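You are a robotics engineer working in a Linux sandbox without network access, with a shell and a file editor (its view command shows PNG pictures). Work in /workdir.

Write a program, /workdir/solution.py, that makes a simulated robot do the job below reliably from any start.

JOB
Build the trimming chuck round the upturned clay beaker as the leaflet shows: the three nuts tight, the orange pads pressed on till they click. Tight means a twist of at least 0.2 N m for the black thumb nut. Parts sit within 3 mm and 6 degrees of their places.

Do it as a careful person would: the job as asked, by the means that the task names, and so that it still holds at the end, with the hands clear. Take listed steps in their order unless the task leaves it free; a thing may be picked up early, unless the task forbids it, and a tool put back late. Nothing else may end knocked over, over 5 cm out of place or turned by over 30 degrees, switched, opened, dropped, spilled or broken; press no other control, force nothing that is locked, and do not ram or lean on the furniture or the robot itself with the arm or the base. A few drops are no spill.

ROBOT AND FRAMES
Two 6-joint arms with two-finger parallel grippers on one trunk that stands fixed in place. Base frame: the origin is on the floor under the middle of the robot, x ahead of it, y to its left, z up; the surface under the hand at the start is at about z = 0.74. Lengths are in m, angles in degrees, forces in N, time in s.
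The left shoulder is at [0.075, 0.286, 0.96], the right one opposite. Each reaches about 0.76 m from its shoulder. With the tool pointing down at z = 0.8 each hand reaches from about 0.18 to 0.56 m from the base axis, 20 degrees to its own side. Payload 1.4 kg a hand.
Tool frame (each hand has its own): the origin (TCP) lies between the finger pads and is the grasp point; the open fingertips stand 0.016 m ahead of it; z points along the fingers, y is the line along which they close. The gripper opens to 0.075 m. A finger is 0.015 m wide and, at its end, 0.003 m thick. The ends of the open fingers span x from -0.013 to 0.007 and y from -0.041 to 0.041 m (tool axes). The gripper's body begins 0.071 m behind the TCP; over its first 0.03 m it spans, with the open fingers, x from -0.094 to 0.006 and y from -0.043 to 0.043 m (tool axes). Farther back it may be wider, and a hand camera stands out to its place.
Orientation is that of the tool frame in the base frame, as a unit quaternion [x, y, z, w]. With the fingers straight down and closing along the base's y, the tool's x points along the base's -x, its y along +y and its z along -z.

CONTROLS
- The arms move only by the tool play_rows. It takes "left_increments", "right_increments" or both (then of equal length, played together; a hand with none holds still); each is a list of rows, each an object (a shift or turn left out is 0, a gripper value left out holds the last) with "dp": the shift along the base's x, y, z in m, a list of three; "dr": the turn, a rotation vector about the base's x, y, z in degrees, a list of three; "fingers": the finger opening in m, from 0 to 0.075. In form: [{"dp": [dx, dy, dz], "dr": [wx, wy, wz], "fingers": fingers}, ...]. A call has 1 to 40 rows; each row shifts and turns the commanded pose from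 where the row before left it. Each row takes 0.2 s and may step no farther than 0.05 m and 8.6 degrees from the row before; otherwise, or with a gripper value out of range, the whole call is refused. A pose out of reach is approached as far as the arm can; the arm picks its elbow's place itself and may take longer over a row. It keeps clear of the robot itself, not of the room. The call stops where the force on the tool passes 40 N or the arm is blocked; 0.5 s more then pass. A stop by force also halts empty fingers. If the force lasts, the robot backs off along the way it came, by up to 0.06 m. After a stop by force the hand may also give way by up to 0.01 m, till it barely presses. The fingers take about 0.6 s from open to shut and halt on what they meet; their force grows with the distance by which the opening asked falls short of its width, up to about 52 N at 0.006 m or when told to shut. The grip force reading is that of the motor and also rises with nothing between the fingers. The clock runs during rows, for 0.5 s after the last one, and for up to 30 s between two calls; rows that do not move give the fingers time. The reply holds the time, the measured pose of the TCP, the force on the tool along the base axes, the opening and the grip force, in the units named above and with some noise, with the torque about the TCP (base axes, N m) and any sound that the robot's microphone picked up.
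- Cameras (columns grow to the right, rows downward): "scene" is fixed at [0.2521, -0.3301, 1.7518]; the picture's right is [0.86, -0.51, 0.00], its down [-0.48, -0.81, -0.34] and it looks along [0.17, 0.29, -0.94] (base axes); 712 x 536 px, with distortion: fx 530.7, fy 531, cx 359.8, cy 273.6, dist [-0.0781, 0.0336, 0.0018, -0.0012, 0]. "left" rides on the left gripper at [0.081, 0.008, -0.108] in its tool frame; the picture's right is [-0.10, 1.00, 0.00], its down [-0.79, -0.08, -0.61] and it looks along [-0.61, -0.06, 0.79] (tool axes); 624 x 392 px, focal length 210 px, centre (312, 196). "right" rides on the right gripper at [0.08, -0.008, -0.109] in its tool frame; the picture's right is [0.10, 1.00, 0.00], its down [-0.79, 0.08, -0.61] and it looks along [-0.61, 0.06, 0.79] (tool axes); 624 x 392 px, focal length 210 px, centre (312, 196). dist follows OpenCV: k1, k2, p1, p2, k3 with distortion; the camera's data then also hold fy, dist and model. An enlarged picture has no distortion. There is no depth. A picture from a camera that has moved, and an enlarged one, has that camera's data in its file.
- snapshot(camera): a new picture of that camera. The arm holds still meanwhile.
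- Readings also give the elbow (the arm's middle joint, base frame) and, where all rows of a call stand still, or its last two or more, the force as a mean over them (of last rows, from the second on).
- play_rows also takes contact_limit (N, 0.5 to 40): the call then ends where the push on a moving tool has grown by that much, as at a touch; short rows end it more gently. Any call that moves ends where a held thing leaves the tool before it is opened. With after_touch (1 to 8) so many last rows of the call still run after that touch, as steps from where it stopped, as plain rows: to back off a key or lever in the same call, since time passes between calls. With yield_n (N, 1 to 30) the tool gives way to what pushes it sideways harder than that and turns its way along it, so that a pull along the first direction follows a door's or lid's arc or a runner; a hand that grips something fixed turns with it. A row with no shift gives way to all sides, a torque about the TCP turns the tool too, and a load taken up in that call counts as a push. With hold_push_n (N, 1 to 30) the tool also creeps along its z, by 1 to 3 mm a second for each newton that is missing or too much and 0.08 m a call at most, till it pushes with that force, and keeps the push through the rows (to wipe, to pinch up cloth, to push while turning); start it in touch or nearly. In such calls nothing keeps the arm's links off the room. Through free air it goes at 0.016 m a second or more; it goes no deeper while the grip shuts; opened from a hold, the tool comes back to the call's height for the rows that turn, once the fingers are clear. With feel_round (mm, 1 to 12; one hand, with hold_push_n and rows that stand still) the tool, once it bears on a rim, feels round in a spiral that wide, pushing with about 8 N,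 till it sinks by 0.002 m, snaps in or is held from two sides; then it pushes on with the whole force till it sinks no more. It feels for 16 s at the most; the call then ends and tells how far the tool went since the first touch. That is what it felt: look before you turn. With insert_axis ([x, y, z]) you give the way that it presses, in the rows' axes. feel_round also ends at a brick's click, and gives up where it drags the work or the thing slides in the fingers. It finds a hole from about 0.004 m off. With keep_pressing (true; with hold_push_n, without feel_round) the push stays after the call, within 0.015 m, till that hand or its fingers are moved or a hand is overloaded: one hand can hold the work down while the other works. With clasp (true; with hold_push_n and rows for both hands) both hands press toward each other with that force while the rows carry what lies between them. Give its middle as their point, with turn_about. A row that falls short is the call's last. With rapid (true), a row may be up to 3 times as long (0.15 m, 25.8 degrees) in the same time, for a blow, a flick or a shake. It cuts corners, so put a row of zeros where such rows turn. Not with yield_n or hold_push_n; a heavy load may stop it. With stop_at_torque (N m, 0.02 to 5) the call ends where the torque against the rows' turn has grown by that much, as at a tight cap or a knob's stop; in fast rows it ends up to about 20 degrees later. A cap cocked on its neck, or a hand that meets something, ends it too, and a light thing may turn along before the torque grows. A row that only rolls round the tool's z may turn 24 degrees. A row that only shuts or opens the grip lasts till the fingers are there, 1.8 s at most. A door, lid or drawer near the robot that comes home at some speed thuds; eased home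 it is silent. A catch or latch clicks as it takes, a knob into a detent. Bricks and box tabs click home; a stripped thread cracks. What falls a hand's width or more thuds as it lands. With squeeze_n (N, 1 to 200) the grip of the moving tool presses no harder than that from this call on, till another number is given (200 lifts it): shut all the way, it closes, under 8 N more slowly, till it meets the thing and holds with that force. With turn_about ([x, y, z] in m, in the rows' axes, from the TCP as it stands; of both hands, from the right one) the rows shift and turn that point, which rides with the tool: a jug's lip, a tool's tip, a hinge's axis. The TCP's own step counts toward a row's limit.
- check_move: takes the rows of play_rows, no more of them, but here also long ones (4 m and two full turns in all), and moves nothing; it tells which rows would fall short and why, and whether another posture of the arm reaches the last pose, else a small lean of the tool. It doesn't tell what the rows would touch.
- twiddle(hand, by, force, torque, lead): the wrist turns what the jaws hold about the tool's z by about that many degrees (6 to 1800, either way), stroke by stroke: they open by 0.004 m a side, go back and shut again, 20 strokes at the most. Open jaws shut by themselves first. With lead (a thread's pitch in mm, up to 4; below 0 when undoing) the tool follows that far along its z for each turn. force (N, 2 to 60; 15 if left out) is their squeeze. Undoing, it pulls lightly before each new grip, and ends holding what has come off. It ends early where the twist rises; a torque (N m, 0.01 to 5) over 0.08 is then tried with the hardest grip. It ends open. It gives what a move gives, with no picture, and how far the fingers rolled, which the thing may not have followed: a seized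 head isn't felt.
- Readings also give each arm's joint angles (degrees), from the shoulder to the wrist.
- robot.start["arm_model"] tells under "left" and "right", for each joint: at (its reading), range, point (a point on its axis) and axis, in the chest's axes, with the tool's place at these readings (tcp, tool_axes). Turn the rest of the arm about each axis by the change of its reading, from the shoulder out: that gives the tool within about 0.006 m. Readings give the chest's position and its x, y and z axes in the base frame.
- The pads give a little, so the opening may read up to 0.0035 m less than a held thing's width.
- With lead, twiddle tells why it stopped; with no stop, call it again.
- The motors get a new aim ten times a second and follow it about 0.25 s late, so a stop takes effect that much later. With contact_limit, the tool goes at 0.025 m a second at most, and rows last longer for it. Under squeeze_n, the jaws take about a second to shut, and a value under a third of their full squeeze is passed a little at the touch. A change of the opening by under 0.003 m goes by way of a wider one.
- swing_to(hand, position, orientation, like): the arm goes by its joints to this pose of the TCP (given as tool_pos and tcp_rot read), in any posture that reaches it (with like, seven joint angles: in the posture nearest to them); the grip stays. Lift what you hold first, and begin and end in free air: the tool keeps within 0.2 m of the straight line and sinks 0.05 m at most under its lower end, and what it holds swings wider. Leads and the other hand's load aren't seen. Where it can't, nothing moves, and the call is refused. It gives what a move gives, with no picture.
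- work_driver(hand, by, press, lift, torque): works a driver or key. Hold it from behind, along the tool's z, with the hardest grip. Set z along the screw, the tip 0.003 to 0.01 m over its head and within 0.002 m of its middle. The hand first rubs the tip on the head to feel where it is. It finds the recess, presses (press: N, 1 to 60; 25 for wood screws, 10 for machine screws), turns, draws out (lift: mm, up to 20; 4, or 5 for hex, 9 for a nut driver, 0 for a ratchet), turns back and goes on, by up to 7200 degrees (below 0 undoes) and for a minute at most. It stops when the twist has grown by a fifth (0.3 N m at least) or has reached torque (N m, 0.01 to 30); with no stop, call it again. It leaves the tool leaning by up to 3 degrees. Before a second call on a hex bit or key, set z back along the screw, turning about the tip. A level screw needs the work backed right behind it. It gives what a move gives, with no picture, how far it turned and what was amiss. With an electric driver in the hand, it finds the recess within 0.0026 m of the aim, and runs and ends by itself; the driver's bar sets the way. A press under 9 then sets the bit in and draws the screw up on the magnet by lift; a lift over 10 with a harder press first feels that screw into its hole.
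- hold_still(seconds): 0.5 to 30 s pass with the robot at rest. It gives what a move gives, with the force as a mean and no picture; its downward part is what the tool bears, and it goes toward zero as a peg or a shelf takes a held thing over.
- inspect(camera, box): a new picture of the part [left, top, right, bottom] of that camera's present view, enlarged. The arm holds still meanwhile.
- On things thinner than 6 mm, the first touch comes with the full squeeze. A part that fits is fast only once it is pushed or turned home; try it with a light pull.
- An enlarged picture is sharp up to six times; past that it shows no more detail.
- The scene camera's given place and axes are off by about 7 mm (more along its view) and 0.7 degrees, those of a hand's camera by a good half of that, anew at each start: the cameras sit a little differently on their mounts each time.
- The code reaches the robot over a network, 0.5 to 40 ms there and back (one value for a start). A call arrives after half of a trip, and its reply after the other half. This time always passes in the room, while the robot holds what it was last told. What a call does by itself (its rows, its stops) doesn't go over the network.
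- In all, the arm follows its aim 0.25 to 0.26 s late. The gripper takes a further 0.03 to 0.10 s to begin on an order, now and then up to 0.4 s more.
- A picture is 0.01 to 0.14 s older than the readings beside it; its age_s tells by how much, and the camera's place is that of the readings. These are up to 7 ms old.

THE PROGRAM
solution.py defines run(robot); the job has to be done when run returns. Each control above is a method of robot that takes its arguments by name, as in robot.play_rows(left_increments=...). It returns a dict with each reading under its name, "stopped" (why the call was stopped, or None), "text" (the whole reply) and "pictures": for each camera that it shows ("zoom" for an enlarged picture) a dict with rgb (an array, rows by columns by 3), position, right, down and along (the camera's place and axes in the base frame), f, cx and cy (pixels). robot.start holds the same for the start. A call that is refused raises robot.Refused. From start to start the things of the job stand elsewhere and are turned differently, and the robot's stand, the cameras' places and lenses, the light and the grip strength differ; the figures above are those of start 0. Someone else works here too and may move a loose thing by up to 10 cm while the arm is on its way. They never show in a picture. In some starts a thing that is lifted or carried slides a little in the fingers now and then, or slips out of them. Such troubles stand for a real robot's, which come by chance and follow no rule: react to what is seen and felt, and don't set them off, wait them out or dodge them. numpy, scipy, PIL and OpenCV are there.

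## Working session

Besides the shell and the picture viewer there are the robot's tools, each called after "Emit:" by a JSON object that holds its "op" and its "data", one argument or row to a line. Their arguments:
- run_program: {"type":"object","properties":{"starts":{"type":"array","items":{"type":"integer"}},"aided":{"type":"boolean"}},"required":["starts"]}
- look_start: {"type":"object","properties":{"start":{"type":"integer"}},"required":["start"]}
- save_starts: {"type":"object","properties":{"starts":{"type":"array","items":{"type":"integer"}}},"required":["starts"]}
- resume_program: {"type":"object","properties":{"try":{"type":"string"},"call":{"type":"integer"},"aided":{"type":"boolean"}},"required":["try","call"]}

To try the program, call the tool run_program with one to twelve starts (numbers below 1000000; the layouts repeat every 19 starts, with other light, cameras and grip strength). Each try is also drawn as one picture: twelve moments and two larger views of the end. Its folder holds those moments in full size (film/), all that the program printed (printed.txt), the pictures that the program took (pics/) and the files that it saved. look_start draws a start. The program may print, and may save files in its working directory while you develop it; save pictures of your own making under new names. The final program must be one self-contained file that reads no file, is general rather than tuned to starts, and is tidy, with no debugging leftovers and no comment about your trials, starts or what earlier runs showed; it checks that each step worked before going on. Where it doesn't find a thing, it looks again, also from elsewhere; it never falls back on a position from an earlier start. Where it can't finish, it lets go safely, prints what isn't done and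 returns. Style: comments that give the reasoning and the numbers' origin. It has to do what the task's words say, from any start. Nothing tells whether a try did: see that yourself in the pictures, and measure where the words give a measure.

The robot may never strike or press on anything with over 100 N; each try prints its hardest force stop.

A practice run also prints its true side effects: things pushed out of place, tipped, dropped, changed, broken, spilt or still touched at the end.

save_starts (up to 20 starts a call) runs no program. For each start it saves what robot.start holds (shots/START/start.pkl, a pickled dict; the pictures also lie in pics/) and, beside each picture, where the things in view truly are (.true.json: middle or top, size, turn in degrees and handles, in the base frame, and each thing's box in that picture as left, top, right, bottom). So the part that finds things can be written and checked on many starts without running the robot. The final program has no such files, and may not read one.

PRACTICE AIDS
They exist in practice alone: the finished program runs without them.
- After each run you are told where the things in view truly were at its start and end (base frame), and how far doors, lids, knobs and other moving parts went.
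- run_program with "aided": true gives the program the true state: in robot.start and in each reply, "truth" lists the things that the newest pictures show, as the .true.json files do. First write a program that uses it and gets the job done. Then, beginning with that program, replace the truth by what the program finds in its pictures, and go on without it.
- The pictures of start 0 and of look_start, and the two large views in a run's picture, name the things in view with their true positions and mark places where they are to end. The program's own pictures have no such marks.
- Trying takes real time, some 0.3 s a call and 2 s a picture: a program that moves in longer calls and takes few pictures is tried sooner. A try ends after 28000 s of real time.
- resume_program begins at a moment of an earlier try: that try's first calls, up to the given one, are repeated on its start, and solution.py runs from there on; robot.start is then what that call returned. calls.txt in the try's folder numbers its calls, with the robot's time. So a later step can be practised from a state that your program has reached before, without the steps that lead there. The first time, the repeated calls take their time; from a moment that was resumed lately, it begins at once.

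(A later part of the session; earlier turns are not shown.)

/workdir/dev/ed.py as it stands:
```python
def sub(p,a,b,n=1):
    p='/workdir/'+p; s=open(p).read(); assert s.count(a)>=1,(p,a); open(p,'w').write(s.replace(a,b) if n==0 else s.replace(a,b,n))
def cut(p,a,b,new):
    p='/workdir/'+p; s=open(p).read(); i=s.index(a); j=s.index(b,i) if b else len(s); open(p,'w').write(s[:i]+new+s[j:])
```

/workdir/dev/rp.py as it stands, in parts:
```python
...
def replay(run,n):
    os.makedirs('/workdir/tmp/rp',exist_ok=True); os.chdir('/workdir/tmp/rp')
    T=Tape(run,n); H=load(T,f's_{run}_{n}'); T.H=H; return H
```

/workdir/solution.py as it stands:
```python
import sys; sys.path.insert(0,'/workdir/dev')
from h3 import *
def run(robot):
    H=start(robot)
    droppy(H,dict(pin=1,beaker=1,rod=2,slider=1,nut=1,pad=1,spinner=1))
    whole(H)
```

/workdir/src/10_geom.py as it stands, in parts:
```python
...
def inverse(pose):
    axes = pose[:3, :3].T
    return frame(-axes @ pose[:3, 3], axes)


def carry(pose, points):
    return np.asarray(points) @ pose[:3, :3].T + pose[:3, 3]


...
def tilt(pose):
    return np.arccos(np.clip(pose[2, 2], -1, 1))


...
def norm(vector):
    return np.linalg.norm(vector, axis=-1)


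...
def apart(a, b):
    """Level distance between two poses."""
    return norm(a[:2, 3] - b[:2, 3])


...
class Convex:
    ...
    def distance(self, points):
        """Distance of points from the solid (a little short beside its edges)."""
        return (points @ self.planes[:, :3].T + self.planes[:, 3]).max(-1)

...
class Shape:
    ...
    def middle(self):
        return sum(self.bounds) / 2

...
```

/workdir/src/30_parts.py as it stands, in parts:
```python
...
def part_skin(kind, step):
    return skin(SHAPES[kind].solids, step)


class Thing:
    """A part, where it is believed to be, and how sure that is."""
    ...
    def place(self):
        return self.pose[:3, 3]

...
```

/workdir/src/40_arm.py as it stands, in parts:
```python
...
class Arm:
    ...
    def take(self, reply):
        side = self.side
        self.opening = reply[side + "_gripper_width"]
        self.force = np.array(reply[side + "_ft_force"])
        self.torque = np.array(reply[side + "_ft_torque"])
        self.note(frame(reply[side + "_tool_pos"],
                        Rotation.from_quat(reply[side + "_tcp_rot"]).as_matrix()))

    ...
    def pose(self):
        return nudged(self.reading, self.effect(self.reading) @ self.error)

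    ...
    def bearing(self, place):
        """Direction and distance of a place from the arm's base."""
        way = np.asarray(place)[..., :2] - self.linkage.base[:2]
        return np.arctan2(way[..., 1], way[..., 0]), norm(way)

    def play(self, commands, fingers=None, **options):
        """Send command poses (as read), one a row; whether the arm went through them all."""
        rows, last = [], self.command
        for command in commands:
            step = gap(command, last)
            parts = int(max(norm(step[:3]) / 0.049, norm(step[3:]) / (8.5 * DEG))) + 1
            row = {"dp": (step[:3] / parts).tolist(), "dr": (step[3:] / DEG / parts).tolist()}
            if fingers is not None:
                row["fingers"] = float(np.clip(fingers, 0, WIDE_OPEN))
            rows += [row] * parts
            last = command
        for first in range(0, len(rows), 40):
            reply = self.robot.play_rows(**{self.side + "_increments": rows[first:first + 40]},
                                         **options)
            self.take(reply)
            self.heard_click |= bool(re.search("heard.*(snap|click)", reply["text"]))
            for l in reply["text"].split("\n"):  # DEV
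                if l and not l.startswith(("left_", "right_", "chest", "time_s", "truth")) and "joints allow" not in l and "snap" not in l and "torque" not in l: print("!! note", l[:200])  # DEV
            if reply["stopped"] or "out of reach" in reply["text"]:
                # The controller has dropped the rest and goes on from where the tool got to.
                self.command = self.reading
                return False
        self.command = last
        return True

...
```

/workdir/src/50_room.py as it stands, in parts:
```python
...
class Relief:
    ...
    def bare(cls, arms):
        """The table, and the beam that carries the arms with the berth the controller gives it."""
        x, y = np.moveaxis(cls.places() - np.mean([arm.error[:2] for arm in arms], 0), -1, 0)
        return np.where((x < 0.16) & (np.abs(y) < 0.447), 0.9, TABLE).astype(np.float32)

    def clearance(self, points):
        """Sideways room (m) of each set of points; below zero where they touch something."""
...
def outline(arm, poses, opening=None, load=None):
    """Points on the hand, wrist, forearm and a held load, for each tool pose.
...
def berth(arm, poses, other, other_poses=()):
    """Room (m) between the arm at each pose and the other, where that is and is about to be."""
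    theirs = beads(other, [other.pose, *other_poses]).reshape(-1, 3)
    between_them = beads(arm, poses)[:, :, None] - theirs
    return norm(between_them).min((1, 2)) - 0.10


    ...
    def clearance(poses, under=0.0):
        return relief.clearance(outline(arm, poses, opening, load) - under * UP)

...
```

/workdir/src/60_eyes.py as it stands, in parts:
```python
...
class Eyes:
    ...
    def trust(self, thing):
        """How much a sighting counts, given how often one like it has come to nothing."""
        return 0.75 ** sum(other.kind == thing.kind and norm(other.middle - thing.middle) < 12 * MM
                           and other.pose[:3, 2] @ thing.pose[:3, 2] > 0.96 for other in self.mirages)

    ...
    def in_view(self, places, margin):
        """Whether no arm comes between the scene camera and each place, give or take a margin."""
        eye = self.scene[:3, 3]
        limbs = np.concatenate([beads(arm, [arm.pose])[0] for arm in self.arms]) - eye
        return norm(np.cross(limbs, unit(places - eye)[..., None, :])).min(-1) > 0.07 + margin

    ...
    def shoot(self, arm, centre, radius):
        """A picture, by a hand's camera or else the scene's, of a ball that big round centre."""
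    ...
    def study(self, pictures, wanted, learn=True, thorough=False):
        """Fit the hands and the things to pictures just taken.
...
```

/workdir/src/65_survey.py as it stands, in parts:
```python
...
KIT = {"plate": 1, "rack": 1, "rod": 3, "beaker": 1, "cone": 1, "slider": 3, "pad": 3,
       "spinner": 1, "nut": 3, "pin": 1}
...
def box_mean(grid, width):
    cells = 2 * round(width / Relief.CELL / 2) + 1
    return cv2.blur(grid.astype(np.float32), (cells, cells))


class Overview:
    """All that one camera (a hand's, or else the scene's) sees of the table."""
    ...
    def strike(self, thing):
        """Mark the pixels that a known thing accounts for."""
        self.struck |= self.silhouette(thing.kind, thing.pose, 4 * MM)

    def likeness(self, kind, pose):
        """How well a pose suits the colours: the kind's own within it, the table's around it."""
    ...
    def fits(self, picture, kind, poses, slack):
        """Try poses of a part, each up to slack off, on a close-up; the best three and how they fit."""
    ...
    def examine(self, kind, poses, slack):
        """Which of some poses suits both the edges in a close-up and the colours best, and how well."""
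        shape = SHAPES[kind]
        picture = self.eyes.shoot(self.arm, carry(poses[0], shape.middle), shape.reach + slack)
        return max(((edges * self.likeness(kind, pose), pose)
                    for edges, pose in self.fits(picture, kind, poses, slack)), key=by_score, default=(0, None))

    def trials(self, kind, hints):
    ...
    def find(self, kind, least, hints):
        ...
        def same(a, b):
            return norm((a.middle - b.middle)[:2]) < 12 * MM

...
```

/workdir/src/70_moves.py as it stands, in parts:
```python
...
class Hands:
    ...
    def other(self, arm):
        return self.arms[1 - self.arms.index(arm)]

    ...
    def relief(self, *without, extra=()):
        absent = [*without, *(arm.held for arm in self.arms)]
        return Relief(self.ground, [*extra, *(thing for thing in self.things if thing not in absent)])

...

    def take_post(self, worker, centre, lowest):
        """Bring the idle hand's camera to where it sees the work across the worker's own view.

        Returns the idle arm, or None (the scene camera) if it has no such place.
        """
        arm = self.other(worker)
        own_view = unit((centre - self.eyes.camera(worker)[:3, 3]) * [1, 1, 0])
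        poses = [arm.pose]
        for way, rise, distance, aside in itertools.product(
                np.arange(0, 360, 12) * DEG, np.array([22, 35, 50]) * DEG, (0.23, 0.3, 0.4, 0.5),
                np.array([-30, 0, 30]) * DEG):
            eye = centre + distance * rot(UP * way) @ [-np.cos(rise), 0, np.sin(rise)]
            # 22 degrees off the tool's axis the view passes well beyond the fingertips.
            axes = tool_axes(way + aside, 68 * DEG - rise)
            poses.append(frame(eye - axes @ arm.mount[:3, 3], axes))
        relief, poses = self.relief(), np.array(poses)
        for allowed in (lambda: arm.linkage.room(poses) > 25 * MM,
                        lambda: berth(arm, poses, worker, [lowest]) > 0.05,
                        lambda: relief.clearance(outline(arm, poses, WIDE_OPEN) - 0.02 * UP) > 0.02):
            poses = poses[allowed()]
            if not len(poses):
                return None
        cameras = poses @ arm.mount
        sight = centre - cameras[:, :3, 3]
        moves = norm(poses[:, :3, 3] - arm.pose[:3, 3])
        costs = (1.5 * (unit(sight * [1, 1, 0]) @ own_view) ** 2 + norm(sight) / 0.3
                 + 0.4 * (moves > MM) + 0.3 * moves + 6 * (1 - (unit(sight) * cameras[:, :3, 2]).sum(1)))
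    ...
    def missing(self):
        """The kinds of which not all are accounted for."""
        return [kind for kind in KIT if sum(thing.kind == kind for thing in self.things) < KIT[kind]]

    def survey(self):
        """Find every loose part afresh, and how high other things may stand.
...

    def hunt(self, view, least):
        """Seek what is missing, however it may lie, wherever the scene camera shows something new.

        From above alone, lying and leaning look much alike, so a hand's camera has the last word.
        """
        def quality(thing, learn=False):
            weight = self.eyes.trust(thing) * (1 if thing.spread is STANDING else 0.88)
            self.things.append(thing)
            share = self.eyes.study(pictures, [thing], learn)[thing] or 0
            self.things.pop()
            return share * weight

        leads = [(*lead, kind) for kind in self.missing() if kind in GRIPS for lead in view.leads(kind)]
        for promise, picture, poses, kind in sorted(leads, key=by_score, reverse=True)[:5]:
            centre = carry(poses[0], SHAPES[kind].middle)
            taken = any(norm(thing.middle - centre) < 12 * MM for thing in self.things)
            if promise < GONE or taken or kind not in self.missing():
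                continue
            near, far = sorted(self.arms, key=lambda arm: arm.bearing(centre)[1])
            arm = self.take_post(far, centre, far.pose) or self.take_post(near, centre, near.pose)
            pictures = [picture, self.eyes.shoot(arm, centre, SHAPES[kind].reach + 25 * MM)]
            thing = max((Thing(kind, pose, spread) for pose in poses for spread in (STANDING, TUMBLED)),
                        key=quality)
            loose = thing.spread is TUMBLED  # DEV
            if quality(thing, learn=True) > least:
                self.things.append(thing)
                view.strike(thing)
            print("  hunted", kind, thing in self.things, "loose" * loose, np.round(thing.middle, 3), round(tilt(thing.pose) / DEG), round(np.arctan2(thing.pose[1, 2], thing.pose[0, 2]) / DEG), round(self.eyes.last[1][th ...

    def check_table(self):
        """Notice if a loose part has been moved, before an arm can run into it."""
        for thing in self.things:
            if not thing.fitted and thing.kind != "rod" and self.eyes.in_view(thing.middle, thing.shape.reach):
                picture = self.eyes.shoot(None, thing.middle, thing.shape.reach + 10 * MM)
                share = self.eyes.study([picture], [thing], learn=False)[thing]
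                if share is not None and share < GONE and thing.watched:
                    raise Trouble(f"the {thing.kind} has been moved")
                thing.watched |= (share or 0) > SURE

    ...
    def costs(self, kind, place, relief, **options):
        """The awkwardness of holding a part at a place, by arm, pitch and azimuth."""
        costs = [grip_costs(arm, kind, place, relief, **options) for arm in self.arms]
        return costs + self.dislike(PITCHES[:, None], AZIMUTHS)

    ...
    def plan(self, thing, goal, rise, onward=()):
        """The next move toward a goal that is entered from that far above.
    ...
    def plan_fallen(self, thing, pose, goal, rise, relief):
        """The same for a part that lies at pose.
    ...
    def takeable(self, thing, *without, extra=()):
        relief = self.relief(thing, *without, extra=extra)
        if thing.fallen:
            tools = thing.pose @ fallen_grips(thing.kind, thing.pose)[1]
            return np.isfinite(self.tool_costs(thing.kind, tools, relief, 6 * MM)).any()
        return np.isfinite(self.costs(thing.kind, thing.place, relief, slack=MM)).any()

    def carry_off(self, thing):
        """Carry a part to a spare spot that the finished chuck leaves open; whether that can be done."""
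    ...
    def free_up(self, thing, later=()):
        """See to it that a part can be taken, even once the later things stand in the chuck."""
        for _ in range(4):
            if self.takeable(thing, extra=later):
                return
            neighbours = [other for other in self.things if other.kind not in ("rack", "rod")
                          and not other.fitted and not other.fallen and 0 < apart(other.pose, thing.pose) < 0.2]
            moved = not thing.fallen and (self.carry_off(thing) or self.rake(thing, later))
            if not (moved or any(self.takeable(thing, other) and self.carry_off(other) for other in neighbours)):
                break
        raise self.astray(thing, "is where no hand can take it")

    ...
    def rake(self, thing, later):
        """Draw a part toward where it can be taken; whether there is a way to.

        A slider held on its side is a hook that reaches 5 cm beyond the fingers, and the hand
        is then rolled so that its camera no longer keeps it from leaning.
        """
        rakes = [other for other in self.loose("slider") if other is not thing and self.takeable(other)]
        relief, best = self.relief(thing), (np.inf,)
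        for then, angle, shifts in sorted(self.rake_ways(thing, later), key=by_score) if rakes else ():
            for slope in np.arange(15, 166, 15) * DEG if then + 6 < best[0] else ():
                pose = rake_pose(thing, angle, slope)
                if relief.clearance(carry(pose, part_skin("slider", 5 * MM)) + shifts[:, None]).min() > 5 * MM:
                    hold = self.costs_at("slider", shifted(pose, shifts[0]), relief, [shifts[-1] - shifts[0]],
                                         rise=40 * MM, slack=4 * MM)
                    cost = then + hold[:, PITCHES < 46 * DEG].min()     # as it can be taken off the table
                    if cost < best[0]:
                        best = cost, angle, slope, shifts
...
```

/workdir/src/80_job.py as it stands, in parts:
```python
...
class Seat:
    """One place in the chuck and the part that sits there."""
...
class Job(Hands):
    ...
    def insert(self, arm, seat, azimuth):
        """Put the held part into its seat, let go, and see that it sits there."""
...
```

```bash
cd /workdir; cat > tmp/e.py <<'EOF'
import sys; sys.path.insert(0,'dev')
from ed import *
sub('src/65_survey.py','return norm((a.middle - b.middle)[:2]) < 12 * MM','return norm((a.middle - b.middle)[:2]) < 20 * MM')
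sub('src/50_room.py','''        """The table, and the beam that carries the arms with the berth the controller gives it."""
        x, y = np.moveaxis(cls.places() - np.mean([arm.error[:2] for arm in arms], 0), -1, 0)
        return np.where((x < 0.16) & (np.abs(y) < 0.447), 0.9, TABLE).astype(np.float32)
''','''        """The table, the beam under the arms and their shoulders, with the controller's berth."""
        places = cls.places() - np.mean([arm.error[:2] for arm in arms], 0)
        beam = (places[..., 0] < 0.16) & (np.abs(places[..., 1]) < 0.447)
        shoulders = np.min([arm.bearing(places)[1] for arm in arms], 0) < 0.07
        return np.select([shoulders, beam], [1.0, 0.9], TABLE).astype(np.float32)
''')
sub('src/70_moves.py','def take_post(self, worker, centre, lowest):','def take_post(self, worker, centre, lowest, under=0.02):')
sub('src/70_moves.py','''        Returns the idle arm, or None (the scene camera) if it has no such place.
''','''        Returns the idle arm, or None (the scene camera) if it has no place with that much room under it.
''')
sub('src/70_moves.py','outline(arm, poses, WIDE_OPEN) - 0.02 * UP) > 0.02','outline(arm, poses, WIDE_OPEN) - under * UP) > 0.02')
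cut('src/70_moves.py','    def hunt(self, view, least):','    def check_table(self):','''    def plausible(self, thing):
        """Whether a part can be where it seems to be: not deep under the plate, nor inside a thing."""
        def depth(a, b):
            points = carry(inverse(b.pose) @ a.pose, part_skin(a.kind, 3 * MM))
            return -min(solid.distance(points).min() for solid in b.shape.solids)

        # The solids lack their holes, so pins and rods may seem to pierce other parts.
        slender = "pin", "rod"
        depths = [depth(thing, other) for other in self.things if other.kind not in slender]
        depths += [depth(other, thing) for other in self.things if thing.kind in slender]
        way = thing.middle - self.plate.place
        return max(depths) < 3.5 * MM and (way[2] > 0 or norm(way[:2]) > PLATE_RADIUS - 20 * MM)

    def hunt(self, view, least):
        """Seek what is missing, however it may lie, wherever the scene camera shows something new.

        From above alone, lying and leaning look much alike, so a hand's camera has the last word.
        """
        def promise(lead):
            kind, share, _, poses = lead
            thing = Thing(kind, poses[0])
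            near = any(old.kind == kind and apart(old.pose, thing.pose) < 0.12 for old in self.dropped)
            return share * self.eyes.trust(thing) + 0.2 * near + 0.2 * self.plausible(thing)

        def quality(thing, learn=False):
            weight = self.eyes.trust(thing) * (1 if thing.spread is STANDING else 0.88)
            self.things.append(thing)
            share = self.eyes.study(pictures, [thing], learn)[thing] or 0
            self.things.pop()
            return share * weight

        leads = [(kind, *lead) for kind in self.missing() if kind in GRIPS for lead in view.leads(kind)]
        for kind, share, picture, poses in sorted(leads, key=promise, reverse=True)[:5]:
            centre = carry(poses[0], SHAPES[kind].middle)
            taken = any(norm(thing.middle - centre) < 12 * MM for thing in self.things)
            if share < GONE or taken or kind not in self.missing():
                continue
            # While parts are missing the map is incomplete, so the hand stays well above the table.
            near, far = sorted(self.arms, key=lambda arm: arm.bearing(centre)[1])
            arm = (self.take_post(far, centre, far.pose, under=0.06)
                   or self.take_post(near, centre, near.pose, under=0.06))
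            pictures = [picture, self.eyes.shoot(arm, centre, SHAPES[kind].reach + 25 * MM)]
            thing = max((Thing(kind, pose, spread) for pose in poses for spread in (STANDING, TUMBLED)),
                        key=quality)
            loose = thing.spread is TUMBLED  # DEV
            if quality(thing, learn=True) > least and self.plausible(thing):
                self.things.append(thing)
                view.strike(thing)
            print("  hunted", kind, thing in self.things, "loose" * loose, np.round(thing.middle, 3), round(tilt(thing.pose) / DEG), round(np.arctan2(thing.pose[1, 2], thing.pose[0, 2]) / DEG), round(self.eyes.last[1][thing] or 0, 2))  # DEV

''')
sub('src/40_arm.py','''and "snap" not in l and "torque" not in l:''','''and "snap" not in l and "torque" not in l and "stops so far" not in l:''')
EOF
python tmp/e.py; cat dev/ed.py; grep -n "def hunt" -A3 src/70_moves.py; grep -n "def check_table" src/70_moves.py; ls tmp/s_036*| head -80 | tr '\n' ' '; cat tmp/q.py; grep -n "hunted" runs/036_start2/log.txt runs/036_start1/log.txt runs/036_start4/log.txt
```

```text
def sub(p,a,b,n=1):
    p='/workdir/'+p; s=open(p).read(); assert s.count(a)>=1,(p,a); open(p,'w').write(s.replace(a,b) if n==0 else s.replace(a,b,n))
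def cut(p,a,b,new):
    p='/workdir/'+p; s=open(p).read(); i=s.index(a); j=s.index(b,i) if b else len(s); open(p,'w').write(s[:i]+new+s[j:])
230:    def hunt(self, view, least):
231-        """Seek what is missing, however it may lie, wherever the scene camera shows something new.
232-
233-        From above alone, lying and leaning look much alike, so a hand's camera has the last word.
267:    def check_table(self):
tmp/s_036_start1_1004.pkl tmp/s_036_start1_1031.pkl tmp/s_036_start1_1071.pkl tmp/s_036_start1_1089.pkl tmp/s_036_start1_1115.pkl tmp/s_036_start1_112.pkl tmp/s_036_start1_1153.pkl tmp/s_036_start1_1196.pkl tmp/s_036_start1_1213.pkl tmp/s_036_start1_1235.pkl tmp/s_036_start1_1273.pkl tmp/s_036_start1_1312.pkl tmp/s_036_start1_1348.pkl tmp/s_036_start1_1364.pkl tmp/s_036_start1_1382.pkl tmp/s_036_start1_193.pkl tmp/s_036_start1_247.pkl tmp/s_036_start1_310.pkl tmp/s_036_start1_375.pkl tmp/s_036_start1_394.pkl tmp/s_036_start1_472.pkl tmp/s_036_start1_512.pkl tmp/s_036_start1_555.pkl tmp/s_036_start1_593.pkl tmp/s_036_start1_612.pkl tmp/s_036_start1_775.pkl tmp/s_036_start1_838.pkl tmp/s_036_start1_87.pkl tmp/s_036_start1_880.pkl tmp/s_036_start1_899.pkl tmp/s_036_start1_928.pkl tmp/s_036_start1_985.pkl tmp/s_036_start2_1131.pkl tmp/s_036_start2_1138.pkl tmp/s_036_start2_123.pkl tmp/s_036_start2_1301.pkl tmp/s_036_start2_1358.pkl tmp/s_036_start2_1400.pkl tmp/s_036_start2_1416.pkl tmp/s_036_start2_1490.pkl tmp/s_036_start2_1497.pkl tmp/s_036_start2_1573.pkl tmp/s_036_start2_1580.pkl tmp/s_036_start2_1655.pkl tmp/s_036_start2_1662.pkl tmp/s_036_start2_171.pkl tmp/s_036_start2_1737.pkl tmp/s_036_start2_1744.pkl tmp/s_036_start2_1820.pkl tmp/s_036_start2_232.pkl tmp/s_036_start2_279.pkl tmp/s_036_start2_299.pkl tmp/s_036_start2_334.pkl tmp/s_036_start2_376.pkl tmp/s_036_start2_414.pkl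 tmp/s_036_start2_447.pkl tmp/s_036_start2_463.pkl tmp/s_036_start2_59.pkl tmp/s_036_start2_621.pkl tmp/s_036_start2_627.pkl tmp/s_036_start2_793.pkl tmp/s_036_start2_800.pkl tmp/s_036_start2_84.pkl tmp/s_036_start2_961.pkl tmp/s_036_start2_968.pkl tmp/s_036_start3_103.pkl tmp/s_036_start3_1087.pkl tmp/s_036_start3_120.pkl tmp/s_036_start3_1283.pkl tmp/s_036_start3_1363.pkl tmp/s_036_start3_1659.pkl tmp/s_036_start3_1672.pkl tmp/s_036_start3_1856.pkl tmp/s_036_start3_198.pkl tmp/s_036_start3_2036.pkl tmp/s_036_start3_2206.pkl tmp/s_036_start3_2513.pkl tmp/s_036_start3_2522.pkl tmp/s_036_start3_2705.pkl tmp/s_036_start3_2884.pkl import sys; sys.path.insert(0,'/workdir/dev')
from rp import *
import lib,io,contextlib
E=sys.stderr
def d(a,p): return f"{p[:3,3]} az {azimuth_of(p)/DEG:.0f} pitch {np.arctan2(-p[2,0],-p[2,2])/DEG:.0f} room {a.room(p)/MM:.0f} q {np.round(a.linkage.solve(p)[0]/DEG)} cam {(p@a.mount)[:3,3]}"
H=replay('036_start3',1856)
lib.__dict__['JOLTS']=JOLTS[:0]
fo=Arm.follow
def f(a,way,fingers=None):
    if H.robot.n>=2025:
        print(H.robot.n,a.side,'from',d(a,a.pose),[sys._getframe(i).f_code.co_name for i in (1,2,3)],'other',d(H.other(a),H.other(a).pose),file=E)
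        if H.robot.n>=2032:
            for p in way[:16]: print('   ',d(a,p),file=E)
            raise Desync
    fo(a,way,fingers)
Arm.follow=f
with contextlib.redirect_stdout(io.StringIO()):
    try: H.survey()
    except Desync as e: print(e,file=E)
runs/036_start2/log.txt:255:  hunted pin True  [ 0.52 -0.07  0.78] 90 -49 0.71
runs/036_start2/log.txt:296:  hunted pin True loose [ 0.65 -0.12  0.78] 89 -176 0.79
runs/036_start2/log.txt:337:  hunted pin True loose [ 0.65 -0.11  0.78] 92 6 0.85
runs/036_start2/log.txt:378:  hunted pin False loose [ 0.65 -0.11  0.78] 92 5 0.91
runs/036_start2/log.txt:388:  hunted pin True  [ 0.53 -0.08  0.78] 90 -38 0.68
runs/036_start2/log.txt:430:  hunted pin False  [ 0.66 -0.11  0.8 ] 0 44 0.51
runs/036_start2/log.txt:438:  hunted pin True  [ 0.48 -0.27  0.75] 90 18 0.92
runs/036_start1/log.txt:293:  hunted pin True  [ 0.57 -0.23  0.75] 90 51 0.93
runs/036_start4/log.txt:322:  hunted beaker True  [ 0.55 -0.47  0.77] 95 134 0.99
runs/036_start4/log.txt:476:  hunted rod False  [ 0.41 -0.34  0.76] 115 173 0.64
runs/036_start4/log.txt:496:  hunted rod False loose [ 0.76 -0.01  0.74] 90 -90 0.6
runs/036_start4/log.txt:522:  hunted rod False  [ 0.49 -0.11  0.8 ] 62 -139 0.61
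runs/036_start4/log.txt:548:  hunted rod False  [ 0.37 -0.15  0.77] 40 49 0.61
runs/036_start4/log.txt:568:  hunted rod False loose [ 0.42 -0.45  0.76] 108 74 0.55
runs/036_start4/log.txt:592:  hunted rod False  [ 0.75 -0.03  0.75] 86 91 0.54
runs/036_start4/log.txt:612:  hunted rod True  [ 0.42 -0.44  0.75] 86 -93 0.76
runs/036_start4/log.txt:654:  hunted rod True  [ 0.43 -0.34  0.75] 86 -10 0.67
runs/036_start4/log.txt:708:  hunted rod True  [ 0.3  -0.01  0.75] 86 -122 0.82
```

```bash
cd /workdir; cat > tmp/q.py <<'EOF'
import sys; sys.path.insert(0,'/workdir/dev')
from rp import *
import lib,io,contextlib
E=sys.stderr
run,n=sys.argv[1],int(sys.argv[2])
H=replay(run,n)
lib.__dict__['JOLTS']=JOLTS[:0]
ld=Overview.leads
def l(s,kind):
    for q,pic,poses in ld(s,kind):
        t=Thing(kind,poses[0]); print(kind,round(q,2),t.middle.round(3),round(tilt(t.pose)/DEG),H.plausible(t),[round(apart(o.pose,t.pose),2) for o in H.dropped if o.kind==kind],file=E)
        yield q,pic,poses
Overview.leads=l
with contextlib.redirect_stdout(io.StringIO()):
    try: H.survey()
    except Desync as e: print(e,file=E)
EOF
(python tmp/q.py 036_start2 463 2>&1 | tail -12) ; echo; (python tmp/q.py 036_start4 $(grep -n "SAVED" runs/036_start4/log.txt | awk -F: '$1<476' | tail -1 | awk '{print $NF}') 2>&1 | tail -12)
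```

```text
608: wanted play_rows

rod 0.88 [ 0.42 -0.34  0.75] 86 False [np.float64(0.06), np.float64(0.1)]
rod 0.78 [ 0.74 -0.07  0.76] 115 True [np.float64(0.4), np.float64(0.33)]
rod 0.5 [ 0.39 -0.15  0.81] 40 False [np.float64(0.2), np.float64(0.1)]
rod 0.39 [ 0.44 -0.47  0.77] 40 False [np.float64(0.11), np.float64(0.21)]
rod 0.65 [ 0.47 -0.11  0.77] 40 False [np.float64(0.27), np.float64(0.16)]
rod 0.39 [ 0.61 -0.22  0.78] 0 True [np.float64(0.22), np.float64(0.17)]
1111: wanted play_rows
```

```bash
cd /workdir; cat dev/kin.py | head -70; (python dev/kin.py 0 1 2 3 4 5 6 7 8 > tmp/kinA.txt 2>&1 &) ; (python dev/kin.py 9 10 11 12 13 14 15 16 17 18 > tmp/kinB.txt 2>&1 &); python dev/build.py tmp/try.py
```

```text
"""offline kinematic run of the planner from saved survey states"""
import sys,io,contextlib,traceback; sys.path.insert(0,'/workdir/dev')
from h import *
class Dummy: Refused=KeyError
def fresh(n):
    class U(pickle.Unpickler):
        def persistent_load(s,i): return None
    old,_=U(open(f'/workdir/tmp/sv_{n}.pkl','rb')).load()
    r=Dummy(); r.start=pickle.load(open(f'/workdir/shots/{n}/start.pkl','rb'))
    H=Job(r)
    for a,b in zip(H.arms,old.arms): a.__dict__.update({k:v for k,v in b.__dict__.items() if k not in('robot','linkage')})
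    for t in old.things:
        u=Thing(t.kind,t.pose,t.spread); u.fitted=t.fitted; H.things.append(u)
        if t.kind=='plate': H.plate=u
    if n=='16': H.loose('nut')[2].pose=upright(.55,.12,TABLE)
    H.ground=old.ground; H.bench=old.bench; H.eyes.scene=old.eyes.scene
    H.survey=H.anchor=lambda *a,**k:None
    H.ground=np.maximum(np.where(old.ground==np.float32(.915),TABLE,old.ground),Relief.bare(H.arms)); H.lay_out()
    return H
STAT={}
def play(s,commands,fingers=None,**o):
    for c in commands:
        if s.linkage.room(c)<-1*MM:
            print('   SHORT',s.side,c[:3,3],s.linkage.room(c)); s.command=s.reading; return False
        s.note(c); s.command=c
    STAT['rows']=STAT.get('rows',0)+len(commands)
    if fingers is not None:
        if fingers>0: s.opening=fingers
        else:
            t=HH.last_move.thing if s.held is None else s.held
            s.opening=GRIPS[t.kind][0]*MM if sys._getframe(1).f_code.co_name=='set_fingers' else 0.0
    return True
Arm.play=play
def look(s,wanted,centre,radius,*arms,**k):
    for a in s.arms:
        if a.held: a.held.pose=a.pose@a.grip
    return True
Hands.look=look
def lower(s,arm,pose,azimuth,end,**k):
    ok=arm.reach_for([s.holding(arm,pose,azimuth,0)]); arm.heard_click=True
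    if not ok: raise Trouble('short lowering')
    return 0.0
Hands.lower=lower
def tighten(s,seat):
    arm,pitch,az=s.strokes(seat.thing)
    print('   strokes',arm.side,round(pitch/DEG),round((az[0]-az[-1])/DEG))
    s.straddle(arm,seat.thing,az[-1],pitch,spare=RELEASE); s.rise_from(arm,seat.thing)
Job.tighten=tighten
tp=Hands.take_post
def take_post(s,*a):
    r=tp(s,*a)
    if r is None: print('   NOPOST')
    return r
Hands.take_post=take_post
Hands.check_table=Job.inspect=lambda s: None
def fail(s,*a): raise SystemError
Job.free_hands=fail
def runit(n):
    global HH
    HH=H=fresh(n)
    out=io.StringIO(); t=time.time(); STAT.clear()
    with contextlib.redirect_stdout(out):
        try: H.build()
        except SystemError: pass
        except Exception: traceback.print_exc(file=out)
    L=[l for l in out.getvalue().split('\n') if not l.startswith(('   at','   final','   lowered','   press','   bear'))]
    open(f'/workdir/tmp/kin_{n}.txt','w').write('\n'.join(L))
    P=[l.split() for l in L if l.startswith('plan')]
    print(n,'done',sum(s.done for s in H.seats),'carries',len(P),'rows',STAT.get('rows'),'nopost',sum('NOPOST' in l for l in L),'strokes',[int(l.split()[-1]) for l in L if 'strokes' in l],f'{time.time()-t:.0f}s',[l[:130] for l in L if l.startswith(('!!','   SHORT','push')) or 'Error' in l],flush=True)
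    return H
tmp/try.py 2637 lines
long 1458 111
long 1497 112
long 1874 111
long 1957 112
long 2174 112
long 2176 113
long 2204 111
long 2338 111
long 2469 111
unused attr force 777
undefined []
```

```bash
cd /workdir; for n in 1458 1497 1874 1957 2174 2176 2204 2338 2469; do sed -n ${n}p tmp/try.py; done; cat dev/head.txt; sed -n 1,95p src/10_geom.py; cat src/20_fit.py
```

```text
            return (box_mean(grid, far) * far ** 2 - box_mean(grid, near) * near ** 2) / (far ** 2 - near ** 2)
                    for edges, pose in self.fits(picture, kind, poses, slack)), key=by_score, default=(0, None))
            if not thing.fitted and thing.kind != "rod" and self.eyes.in_view(thing.middle, thing.shape.reach):
            move, thing.pose = min(((self.plan_fallen(thing, pose, goal, rise, relief), pose) for pose in ends),
                          and not other.fitted and not other.fallen and 0 < apart(other.pose, thing.pose) < 0.2]
            if not (moved or any(self.takeable(thing, other) and self.carry_off(other) for other in neighbours)):
                if relief.clearance(carry(pose, part_skin("slider", 5 * MM)) + shifts[:, None]).min() > 5 * MM:
            self.seats += [Seat(kind, slot, self.plate, below[slot % len(below)]) for slot in range(KIT[kind])]
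        tables = [self.costs("nut", place, relief, spare=RELEASE, slack=4 * MM) for place in (nut.place, sunk)]
"""Builds the trimming chuck round the upturned beaker, in the order of the leaflet.

Neither the arms' readings nor the cameras' stated places are true to the millimetre that the
job needs. So the edges of the parts' known shapes are fitted to enlarged pictures, together with
the poses of the hands, all in one frame that is tied to the chuck's plate. Each part is taken
with a grip that is planned to clear everything else, steered over its seat by eye, worked in
under a light push and checked. After any mishap the table is surveyed afresh and the step is
tried again in a different way.
"""

import collections
import contextlib
import functools
import itertools
import operator
import re

import cv2
import numpy as np
from scipy import ndimage
from scipy.linalg import block_diag
from scipy.spatial import ConvexHull
from scipy.spatial.transform import Rotation

MM = 0.001
DEG = np.pi / 180
UP = np.array([0.0, 0.0, 1.0])
by_score = operator.itemgetter(0)     # sorting key for tuples that begin with a score


# ---------------------------------------------------------------- poses

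def rot(vector):
    """Rotation matrix of a rotation vector."""
    return cv2.Rodrigues(np.asarray(vector, float))[0]


def rotvec(matrix):
    return Rotation.from_matrix(matrix).as_rotvec()


def frame(position=(0, 0, 0), axes=None):
    pose = np.eye(4)
    pose[:3, 3] = position
    if axes is not None:
        pose[:3, :3] = axes
    return pose


def upright(x, y, z, yaw=0.0):
    return frame((x, y, z), rot(UP * yaw))


def inverse(pose):
    axes = pose[:3, :3].T
    return frame(-axes @ pose[:3, 3], axes)


def carry(pose, points):
    return np.asarray(points) @ pose[:3, :3].T + pose[:3, 3]


def nudged(pose, step):
    """The pose shifted by step[:3] and turned about its own origin by step[3:]."""
    return frame(pose[:3, 3] + step[:3], rot(step[3:]) @ pose[:3, :3])


def shifted(pose, shift):
    return frame(pose[:3, 3] + shift, pose[:3, :3])


def raised(pose, height):
    return shifted(pose, UP * height)


def gap(pose, base):
    """The step that nudges base into pose."""
    return np.r_[pose[:3, 3] - base[:3, 3], rotvec(pose[:3, :3] @ base[:3, :3].T)]


def heading(pose):
    return np.arctan2(pose[1, 0], pose[0, 0])


def tilt(pose):
    return np.arccos(np.clip(pose[2, 2], -1, 1))


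def wrap(angle):
    return (angle + np.pi) % (2 * np.pi) - np.pi


def norm(vector):
    return np.linalg.norm(vector, axis=-1)


def unit(vector):
    return vector / np.maximum(norm(vector), 1e-12)[..., None]


def apart(a, b):
    """Level distance between two poses."""
    return norm(a[:2, 3] - b[:2, 3])




# ---------------------------------------------------------------- fitting shapes to pictures

class Picture:
    """An enlarged (hence undistorted) picture and the camera pose that came with it."""

    def __init__(self, data):
        self.rgb = np.ascontiguousarray(data["rgb"])
        self.f = float(data["f"])
        self.centre = np.array([data["cx"], data["cy"]]) - 0.5  # pixel indices, not corners
        u, _, vt = np.linalg.svd(np.array([data["right"], data["down"], data["along"]]).T)
        self.given = frame(data["position"], u @ vt)
        self.size = np.array(self.rgb.shape[1::-1])
        # The root lifts edges between dark things (nut, fingers) nearer to those of light ones.
        self.tone = cv2.GaussianBlur(16 * np.sqrt(self.rgb.astype(np.float32) + 8), (0, 0), 0.8)

    def grain(self):
        """Which way edges run; doubled angles count alike from either side and cancel clutter."""
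        dx, dy = (cv2.Sobel(self.tone, cv2.CV_32F, *d, scale=1 / 8) for d in ((1, 0), (0, 1)))
        xx, xy, yy = (dx * dx).sum(2), (dx * dy).sum(2), (dy * dy).sum(2)
        grain = np.dstack([xx - yy, 2 * xy]) / (xx + yy + (2 * Sighting.FAINT) ** 2)[..., None]
        return 2 * cv2.GaussianBlur(grain, (0, 0), 2)   # an edge two pixels off still counts

    def project(self, camera, points):
        local = carry(inverse(camera), points)
        depth = np.maximum(local[..., 2], 1e-3)
        return local[..., :2] / depth[..., None] * self.f + self.centre, depth

    def rays(self, camera, pixels):
        flat = (np.asarray(pixels, float) - self.centre) / self.f
        return np.concatenate([flat, np.ones_like(flat[..., :1])], -1) @ camera[:3, :3].T

    def ground(self, camera, pixels, height):
        """Where the rays through pixels meet the level plane at that height."""
        rays = self.rays(camera, pixels)
        return camera[:3, 3] + rays * ((height - camera[2, 3]) / rays[..., 2])[..., None]

    def inside(self, pixels, border=3):
        return ((pixels >= border) & (pixels < self.size - border)).all(-1)

    def steps(self, pixels, normals, reach):
        """Strength of the colour step at each whole offset up to reach along the normals."""
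        offsets = np.arange(-reach - 1, reach + 2)
        line = pixels[:, None] + offsets[None, :, None] * normals[:, None]
        along = normals[:, None, ::-1] * [1, -1]
        colour = sum(cv2.remap(self.tone, (line + k * along).astype(np.float32), None,
                               cv2.INTER_LINEAR, borderMode=cv2.BORDER_REPLICATE)
                     for k in (-1.5, 0, 1.5)) / 3
        return norm(colour[:, 2:] - colour[:, :-2]) / 2


class Unknown:
    """A pose to be fitted: its first guess within its parent, and the doubt (covariance) of that."""

    def __init__(self, guess, doubt=None, parent=None):
        self.local = self.guess = guess
        self.doubt = self.spread = doubt
        self.parent = parent

    @property
    def pose(self):
        return self.parent.pose @ self.local if self.parent else self.local

    def chain(self):
        """This pose and those it rides on, as far as they are free to change."""
        return ([] if self.doubt is None else [self]) + (self.parent.chain() if self.parent else [])


def doubt(shift, turn):
    """Covariance of a pose from its likely error in millimetres and degrees."""
    error = np.r_[np.broadcast_to(shift, 3) * MM, np.broadcast_to(turn, 3) * DEG]
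    return np.diag(error ** 2 + 1e-12)


class Sighting:
    """One shape in one picture: ties the pose of a camera to the pose of a thing."""

    FAINT = 2.2  # colour step per pixel that the grain of a picture seldom reaches

    def __init__(self, picture, camera, shape, thing, blockers=lambda: ()):
        self.picture, self.camera, self.shape, self.thing = picture, camera, shape, thing
        self.blockers = blockers
        self.count, self.matched = 0, 0

    def trace(self, spacing=4.0):
        """Lay out the edge points that should be visible at the present poses."""
        picture, camera, pose = self.picture, self.camera.pose, self.thing.pose
        eye = camera[:3, 3]
        step = spacing * norm(pose[:3, 3] - eye) / picture.f
        local, tangents = self.shape.edges(carry(inverse(pose), eye), step)
        points = carry(pose, local)
        pixels, depth = picture.project(camera, points)
        ahead = picture.project(camera, points + 1e-4 * tangents @ pose[:3, :3].T)[0]
        keep = picture.inside(pixels) & (depth > 0.075)    # any nearer, small flaws of a shape loom large
        blockers = [(self.shape.solids, pose, -0.05 * MM), *self.blockers()]
        keep[keep] = ~hidden(points[keep], eye, blockers)
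        self.local, self.pixels = local[keep], pixels[keep]
        self.normals = unit(ahead - pixels)[keep][:, ::-1] * [1, -1]
        self.count = len(self.local)

    def search(self, reach):
        """Note every colour step within reach of each edge point."""
        self.trace()
        self.matched = 0
        if self.count:
            steps = self.picture.steps(self.pixels, self.normals, reach + 1)
            before, here, after = steps[:, :-2], steps[:, 1:-1], steps[:, 2:]
            peak = (here >= before) & (here > after) & (here > self.FAINT)
            bend = np.minimum(before - 2 * here + after, -1e-6)
            self.offsets = np.arange(-reach, reach + 1) + np.clip((before - after) / bend / 2, -1, 1)
            self.worth = peak * here ** 2 / (here ** 2 + (2 * self.FAINT) ** 2)

    def moved(self):
        """How far each point has gone along its normal since it was traced."""
        pixels = self.picture.project(self.camera.pose, carry(self.thing.pose, self.local))[0]
        return ((pixels - self.pixels) * self.normals).sum(1)

    def blur(self):
        """The likely error (pixels) of the worst placed point."""
        unknowns = list(dict.fromkeys(self.thing.chain() + self.camera.chain()))
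        slopes = self.slopes(unknowns)
        return np.sqrt(((slopes @ block_diag(*(u.spread for u in unknowns))) * slopes).sum(1).max())

    def misses(self, width):
        """Each point's distance (pixels) from its likeliest step, and the trust in that pairing."""
        miss = self.offsets - self.moved()[:, None]
        trust = self.worth / (1 + (miss / width) ** 2) ** 2
        best = np.arange(self.count), trust.argmax(1)
        return miss[best], trust[best]

    def slopes(self, unknowns):
        """How far each point moves along its normal as each of the unknowns is nudged."""
        camera = self.camera.pose
        points = carry(self.thing.pose, self.local)
        local = carry(inverse(camera), points)
        radial = (self.normals * local[:, :2]).sum(1) / local[:, 2]
        pull = np.c_[self.normals, -radial] * (self.picture.f / local[:, 2:]) @ camera[:3, :3].T
        slopes = np.zeros((self.count, len(unknowns), 6))
        for sign, end in ((1, self.thing), (-1, self.camera)):
            for link in end.chain():
                axes = link.parent.pose[:3, :3] if link.parent else np.eye(3)
                lever = np.cross(points - link.pose[:3, 3], pull)
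                slopes[:, unknowns.index(link)] += sign * np.c_[pull @ axes, lever @ axes]
        return slopes.reshape(self.count, -1)

    @property
    def share(self):
        return self.matched / max(self.count, 1)


def solve(sightings, pairing):
    """One Gauss-Newton step for all poses; pairing gives a sighting's misses and their weights."""
    unknowns = list(dict.fromkeys(u for s in sightings for u in s.thing.chain() + s.camera.chain()))
    normal = block_diag(*(np.linalg.inv(u.doubt) for u in unknowns))
    force = normal @ np.concatenate([gap(u.guess, u.local) for u in unknowns])
    for sighting in (s for s in sightings if s.count):
        miss, weight = pairing(sighting)
        slopes = sighting.slopes(unknowns)
        normal += slopes.T @ (slopes * weight[:, None])
        force += slopes.T @ (weight * miss)
    scale = np.outer(*[np.diag(normal) ** -0.5] * 2)
    spread = np.linalg.inv(normal * scale) * scale
    step = spread @ force
    for i, unknown in enumerate(unknowns):
        own = slice(6 * i, 6 * i + 6)
        unknown.local, unknown.spread = nudged(unknown.local, step[own]), spread[own, own]


def adjust(sightings, widths=(6, 3, 1.5, 1.0)):
    """Fit all poses at once: robust least squares on the edges, from coarse to fine."""
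    def pairing(sighting):
        miss, trust = sighting.misses(width)
        sighting.matched = int(((np.abs(miss) < 1.5) & (trust > 0.02)).sum())
        # Neighbouring points share their errors, so some ten count as one.
        return miss, trust / (10 * (0.4 * width) ** 2)

    for width in widths:
        for sighting in sightings:
            sighting.search(int(2.5 * width + 2))
        for _ in range(4):
            solve(sightings, pairing)


def align(sightings):
    """Bring each shape roughly onto its picture, searching as far as its doubt calls for."""
    def pairing(sighting):
        wanted = shifts.get(sighting)
        if wanted is None:
            return np.zeros(sighting.count), np.zeros(sighting.count)
        return sighting.normals @ wanted - sighting.moved(), np.full(sighting.count, 0.3 / sighting.count)

    shifts = {}
    for sighting in sightings:
        sighting.trace(spacing=6.0)
        if sighting.count >= 8:
            shift, score = best_shift(sighting, int(min(3 * sighting.blur() + 6, 200)))
            if score > 0.25:
                shifts[sighting] = shift
    for _ in range(2):
        solve(sightings, pairing)


def best_shift(sighting, reach):
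    """The picture shift (pixels) that lays a shape best on edges running its way, and how well."""
    sighting.trace(spacing=6.0)
    if sighting.count < 8:
        return np.zeros(2), 0.0
    normals = sighting.normals
    field = np.pad(sighting.picture.grain, ((reach, reach), (reach, reach), (0, 0)))
    wanted = np.c_[normals[:, 0] ** 2 - normals[:, 1] ** 2, 2 * normals.prod(1)].astype(np.float32)
    score = np.zeros((2 * reach + 1, 2 * reach + 1), np.float32)
    for (x, y), way in zip(sighting.pixels.round().astype(int), wanted):
        score += field[y:y + 2 * reach + 1, x:x + 2 * reach + 1] @ way
    y, x = np.unravel_index(score.argmax(), score.shape)
    return np.array([x, y]) - reach, float(score.max()) / sighting.count
```

```bash
cd /workdir; cat > tmp/e.py <<'EOF'
import sys; sys.path.insert(0,'dev')
from ed import *
sub('src/65_survey.py','''            return (box_mean(grid, far) * far ** 2 - box_mean(grid, near) * near ** 2) / (far ** 2 - near ** 2)
''','''            band = box_mean(grid, far) * far ** 2 - box_mean(grid, near) * near ** 2
            return band / (far ** 2 - near ** 2)
''')
sub('src/65_survey.py','''        return max(((edges * self.likeness(kind, pose), pose)
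                    for edges, pose in self.fits(picture, kind, poses, slack)), key=by_score, default=(0, None))
''','''        fits = self.fits(picture, kind, poses, slack)
        return max(((edges * self.likeness(kind, pose), pose) for edges, pose in fits),
                   key=by_score, default=(0, None))
''')
sub('src/70_moves.py','''            if not thing.fitted and thing.kind != "rod" and self.eyes.in_view(thing.middle, thing.shape.reach):
                picture = self.eyes.shoot(None, thing.middle, thing.shape.reach + 10 * MM)
''','''            reach = thing.shape.reach
            if not thing.fitted and thing.kind != "rod" and self.eyes.in_view(thing.middle, reach):
                picture = self.eyes.shoot(None, thing.middle, reach + 10 * MM)
''')
sub('src/70_moves.py','''            move, thing.pose = min(((self.plan_fallen(thing, pose, goal, rise, relief), pose) for pose in ends),
                                   key=lambda plan: plan[0].cost)
''','''            plans = [(self.plan_fallen(thing, pose, goal, rise, relief), pose) for pose in ends]
            move, thing.pose = min(plans, key=lambda plan: plan[0].cost)
''')
sub('src/70_moves.py','''            neighbours = [other for other in self.things if other.kind not in ("rack", "rod")
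                          and not other.fitted and not other.fallen and 0 < apart(other.pose, thing.pose) < 0.2]
            moved = not thing.fallen and (self.carry_off(thing) or self.rake(thing, later))
            if not (moved or any(self.takeable(thing, other) and self.carry_off(other) for other in neighbours)):
                break
''','''            if not thing.fallen and (self.carry_off(thing) or self.rake(thing, later)):
                continue
            near = [other for other in self.things if 0 < apart(other.pose, thing.pose) < 0.2
                    and not (other.fitted or other.fallen or other.kind in ("rack", "rod"))]
            if not any(self.takeable(thing, other) and self.carry_off(other) for other in near):
                break
''')
sub('src/70_moves.py','''        relief, best = self.relief(thing), (np.inf,)
''','''        relief, body, best = self.relief(thing), part_skin("slider", 5 * MM), (np.inf,)
''')
sub('src/70_moves.py','''relief.clearance(carry(pose, part_skin("slider", 5 * MM)) + shifts[:, None])''','''relief.clearance(carry(pose, body) + shifts[:, None])''')
sub('src/80_job.py','''            self.seats += [Seat(kind, slot, self.plate, below[slot % len(below)]) for slot in range(KIT[kind])]
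''','''            for slot in range(KIT[kind]):
                self.seats.append(Seat(kind, slot, self.plate, below[slot % len(below)]))
''')
sub('src/80_job.py','''        tables = [self.costs("nut", place, relief, spare=RELEASE, slack=4 * MM) for place in (nut.place, sunk)]
''','''        tables = [self.costs("nut", place, relief, spare=RELEASE, slack=4 * MM)
                  for place in (nut.place, sunk)]
''')
sub('src/40_arm.py','''        self.force = np.array(reply[side + "_ft_force"])
''','''        self.force = np.array(reply[side + "_ft_force"])  # DEV
''')
EOF
python tmp/e.py; python dev/build.py tmp/try.py; sleep 540; cat tmp/kinA.txt tmp/kinB.txt
```

```text
tmp/try.py 2642 lines
undefined []
0 done 16 carries 17 rows 1653 nopost 0 strokes [125, 170, 170] 67s []
1 done 16 carries 17 rows 1723 nopost 0 strokes [90, 150, 170] 48s []
2 done 16 carries 18 rows 1675 nopost 0 strokes [75, 150, 170] 49s []
3 done 16 carries 17 rows 1664 nopost 0 strokes [95, 165, 170] 67s []
4 done 16 carries 18 rows 1785 nopost 0 strokes [170, 170, 170] 73s []
5 done 16 carries 18 rows 1816 nopost 0 strokes [125, 170, 170] 77s []
6 done 16 carries 17 rows 1644 nopost 0 strokes [95, 125, 170] 54s []
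7 done 16 carries 19 rows 1969 nopost 0 strokes [135, 170, 170] 67s ['push pad [ 0.68 -0.04  0.74] 4.6 160 45 [-28.19  10.26   0.  ]']
9 done 16 carries 17 rows 1782 nopost 0 strokes [145, 170, 170] 63s []
10 done 16 carries 19 rows 2040 nopost 0 strokes [155, 170, 170] 55s ['push cone [0.81 0.23 0.74] 76.4 210 150 [-47.63 -27.5    0.  ]', 'push cone [0.76 0.2  0.74] 8.0 120 90 [-27.5   47.63   0.  ]']
11 done 16 carries 17 rows 1630 nopost 0 strokes [135, 170, 170] 57s []
12 done 16 carries 18 rows 1798 nopost 0 strokes [65, 135, 170] 47s []
13 done 16 carries 20 rows 1998 nopost 0 strokes [90, 150, 170] 65s []
14 done 16 carries 18 rows 1757 nopost 0 strokes [110, 170, 170] 61s []
15 done 16 carries 18 rows 1859 nopost 0 strokes [125, 170, 170] 75s ['push nut [0.75 0.17 0.74] 5.2 170 120 [-29.54   5.21   0.  ]']
16 done 16 carries 17 rows 1875 nopost 0 strokes [120, 115, 170] 54s []
17 done 16 carries 18 rows 1854 nopost 0 strokes [80, 110, 170] 40s []
```

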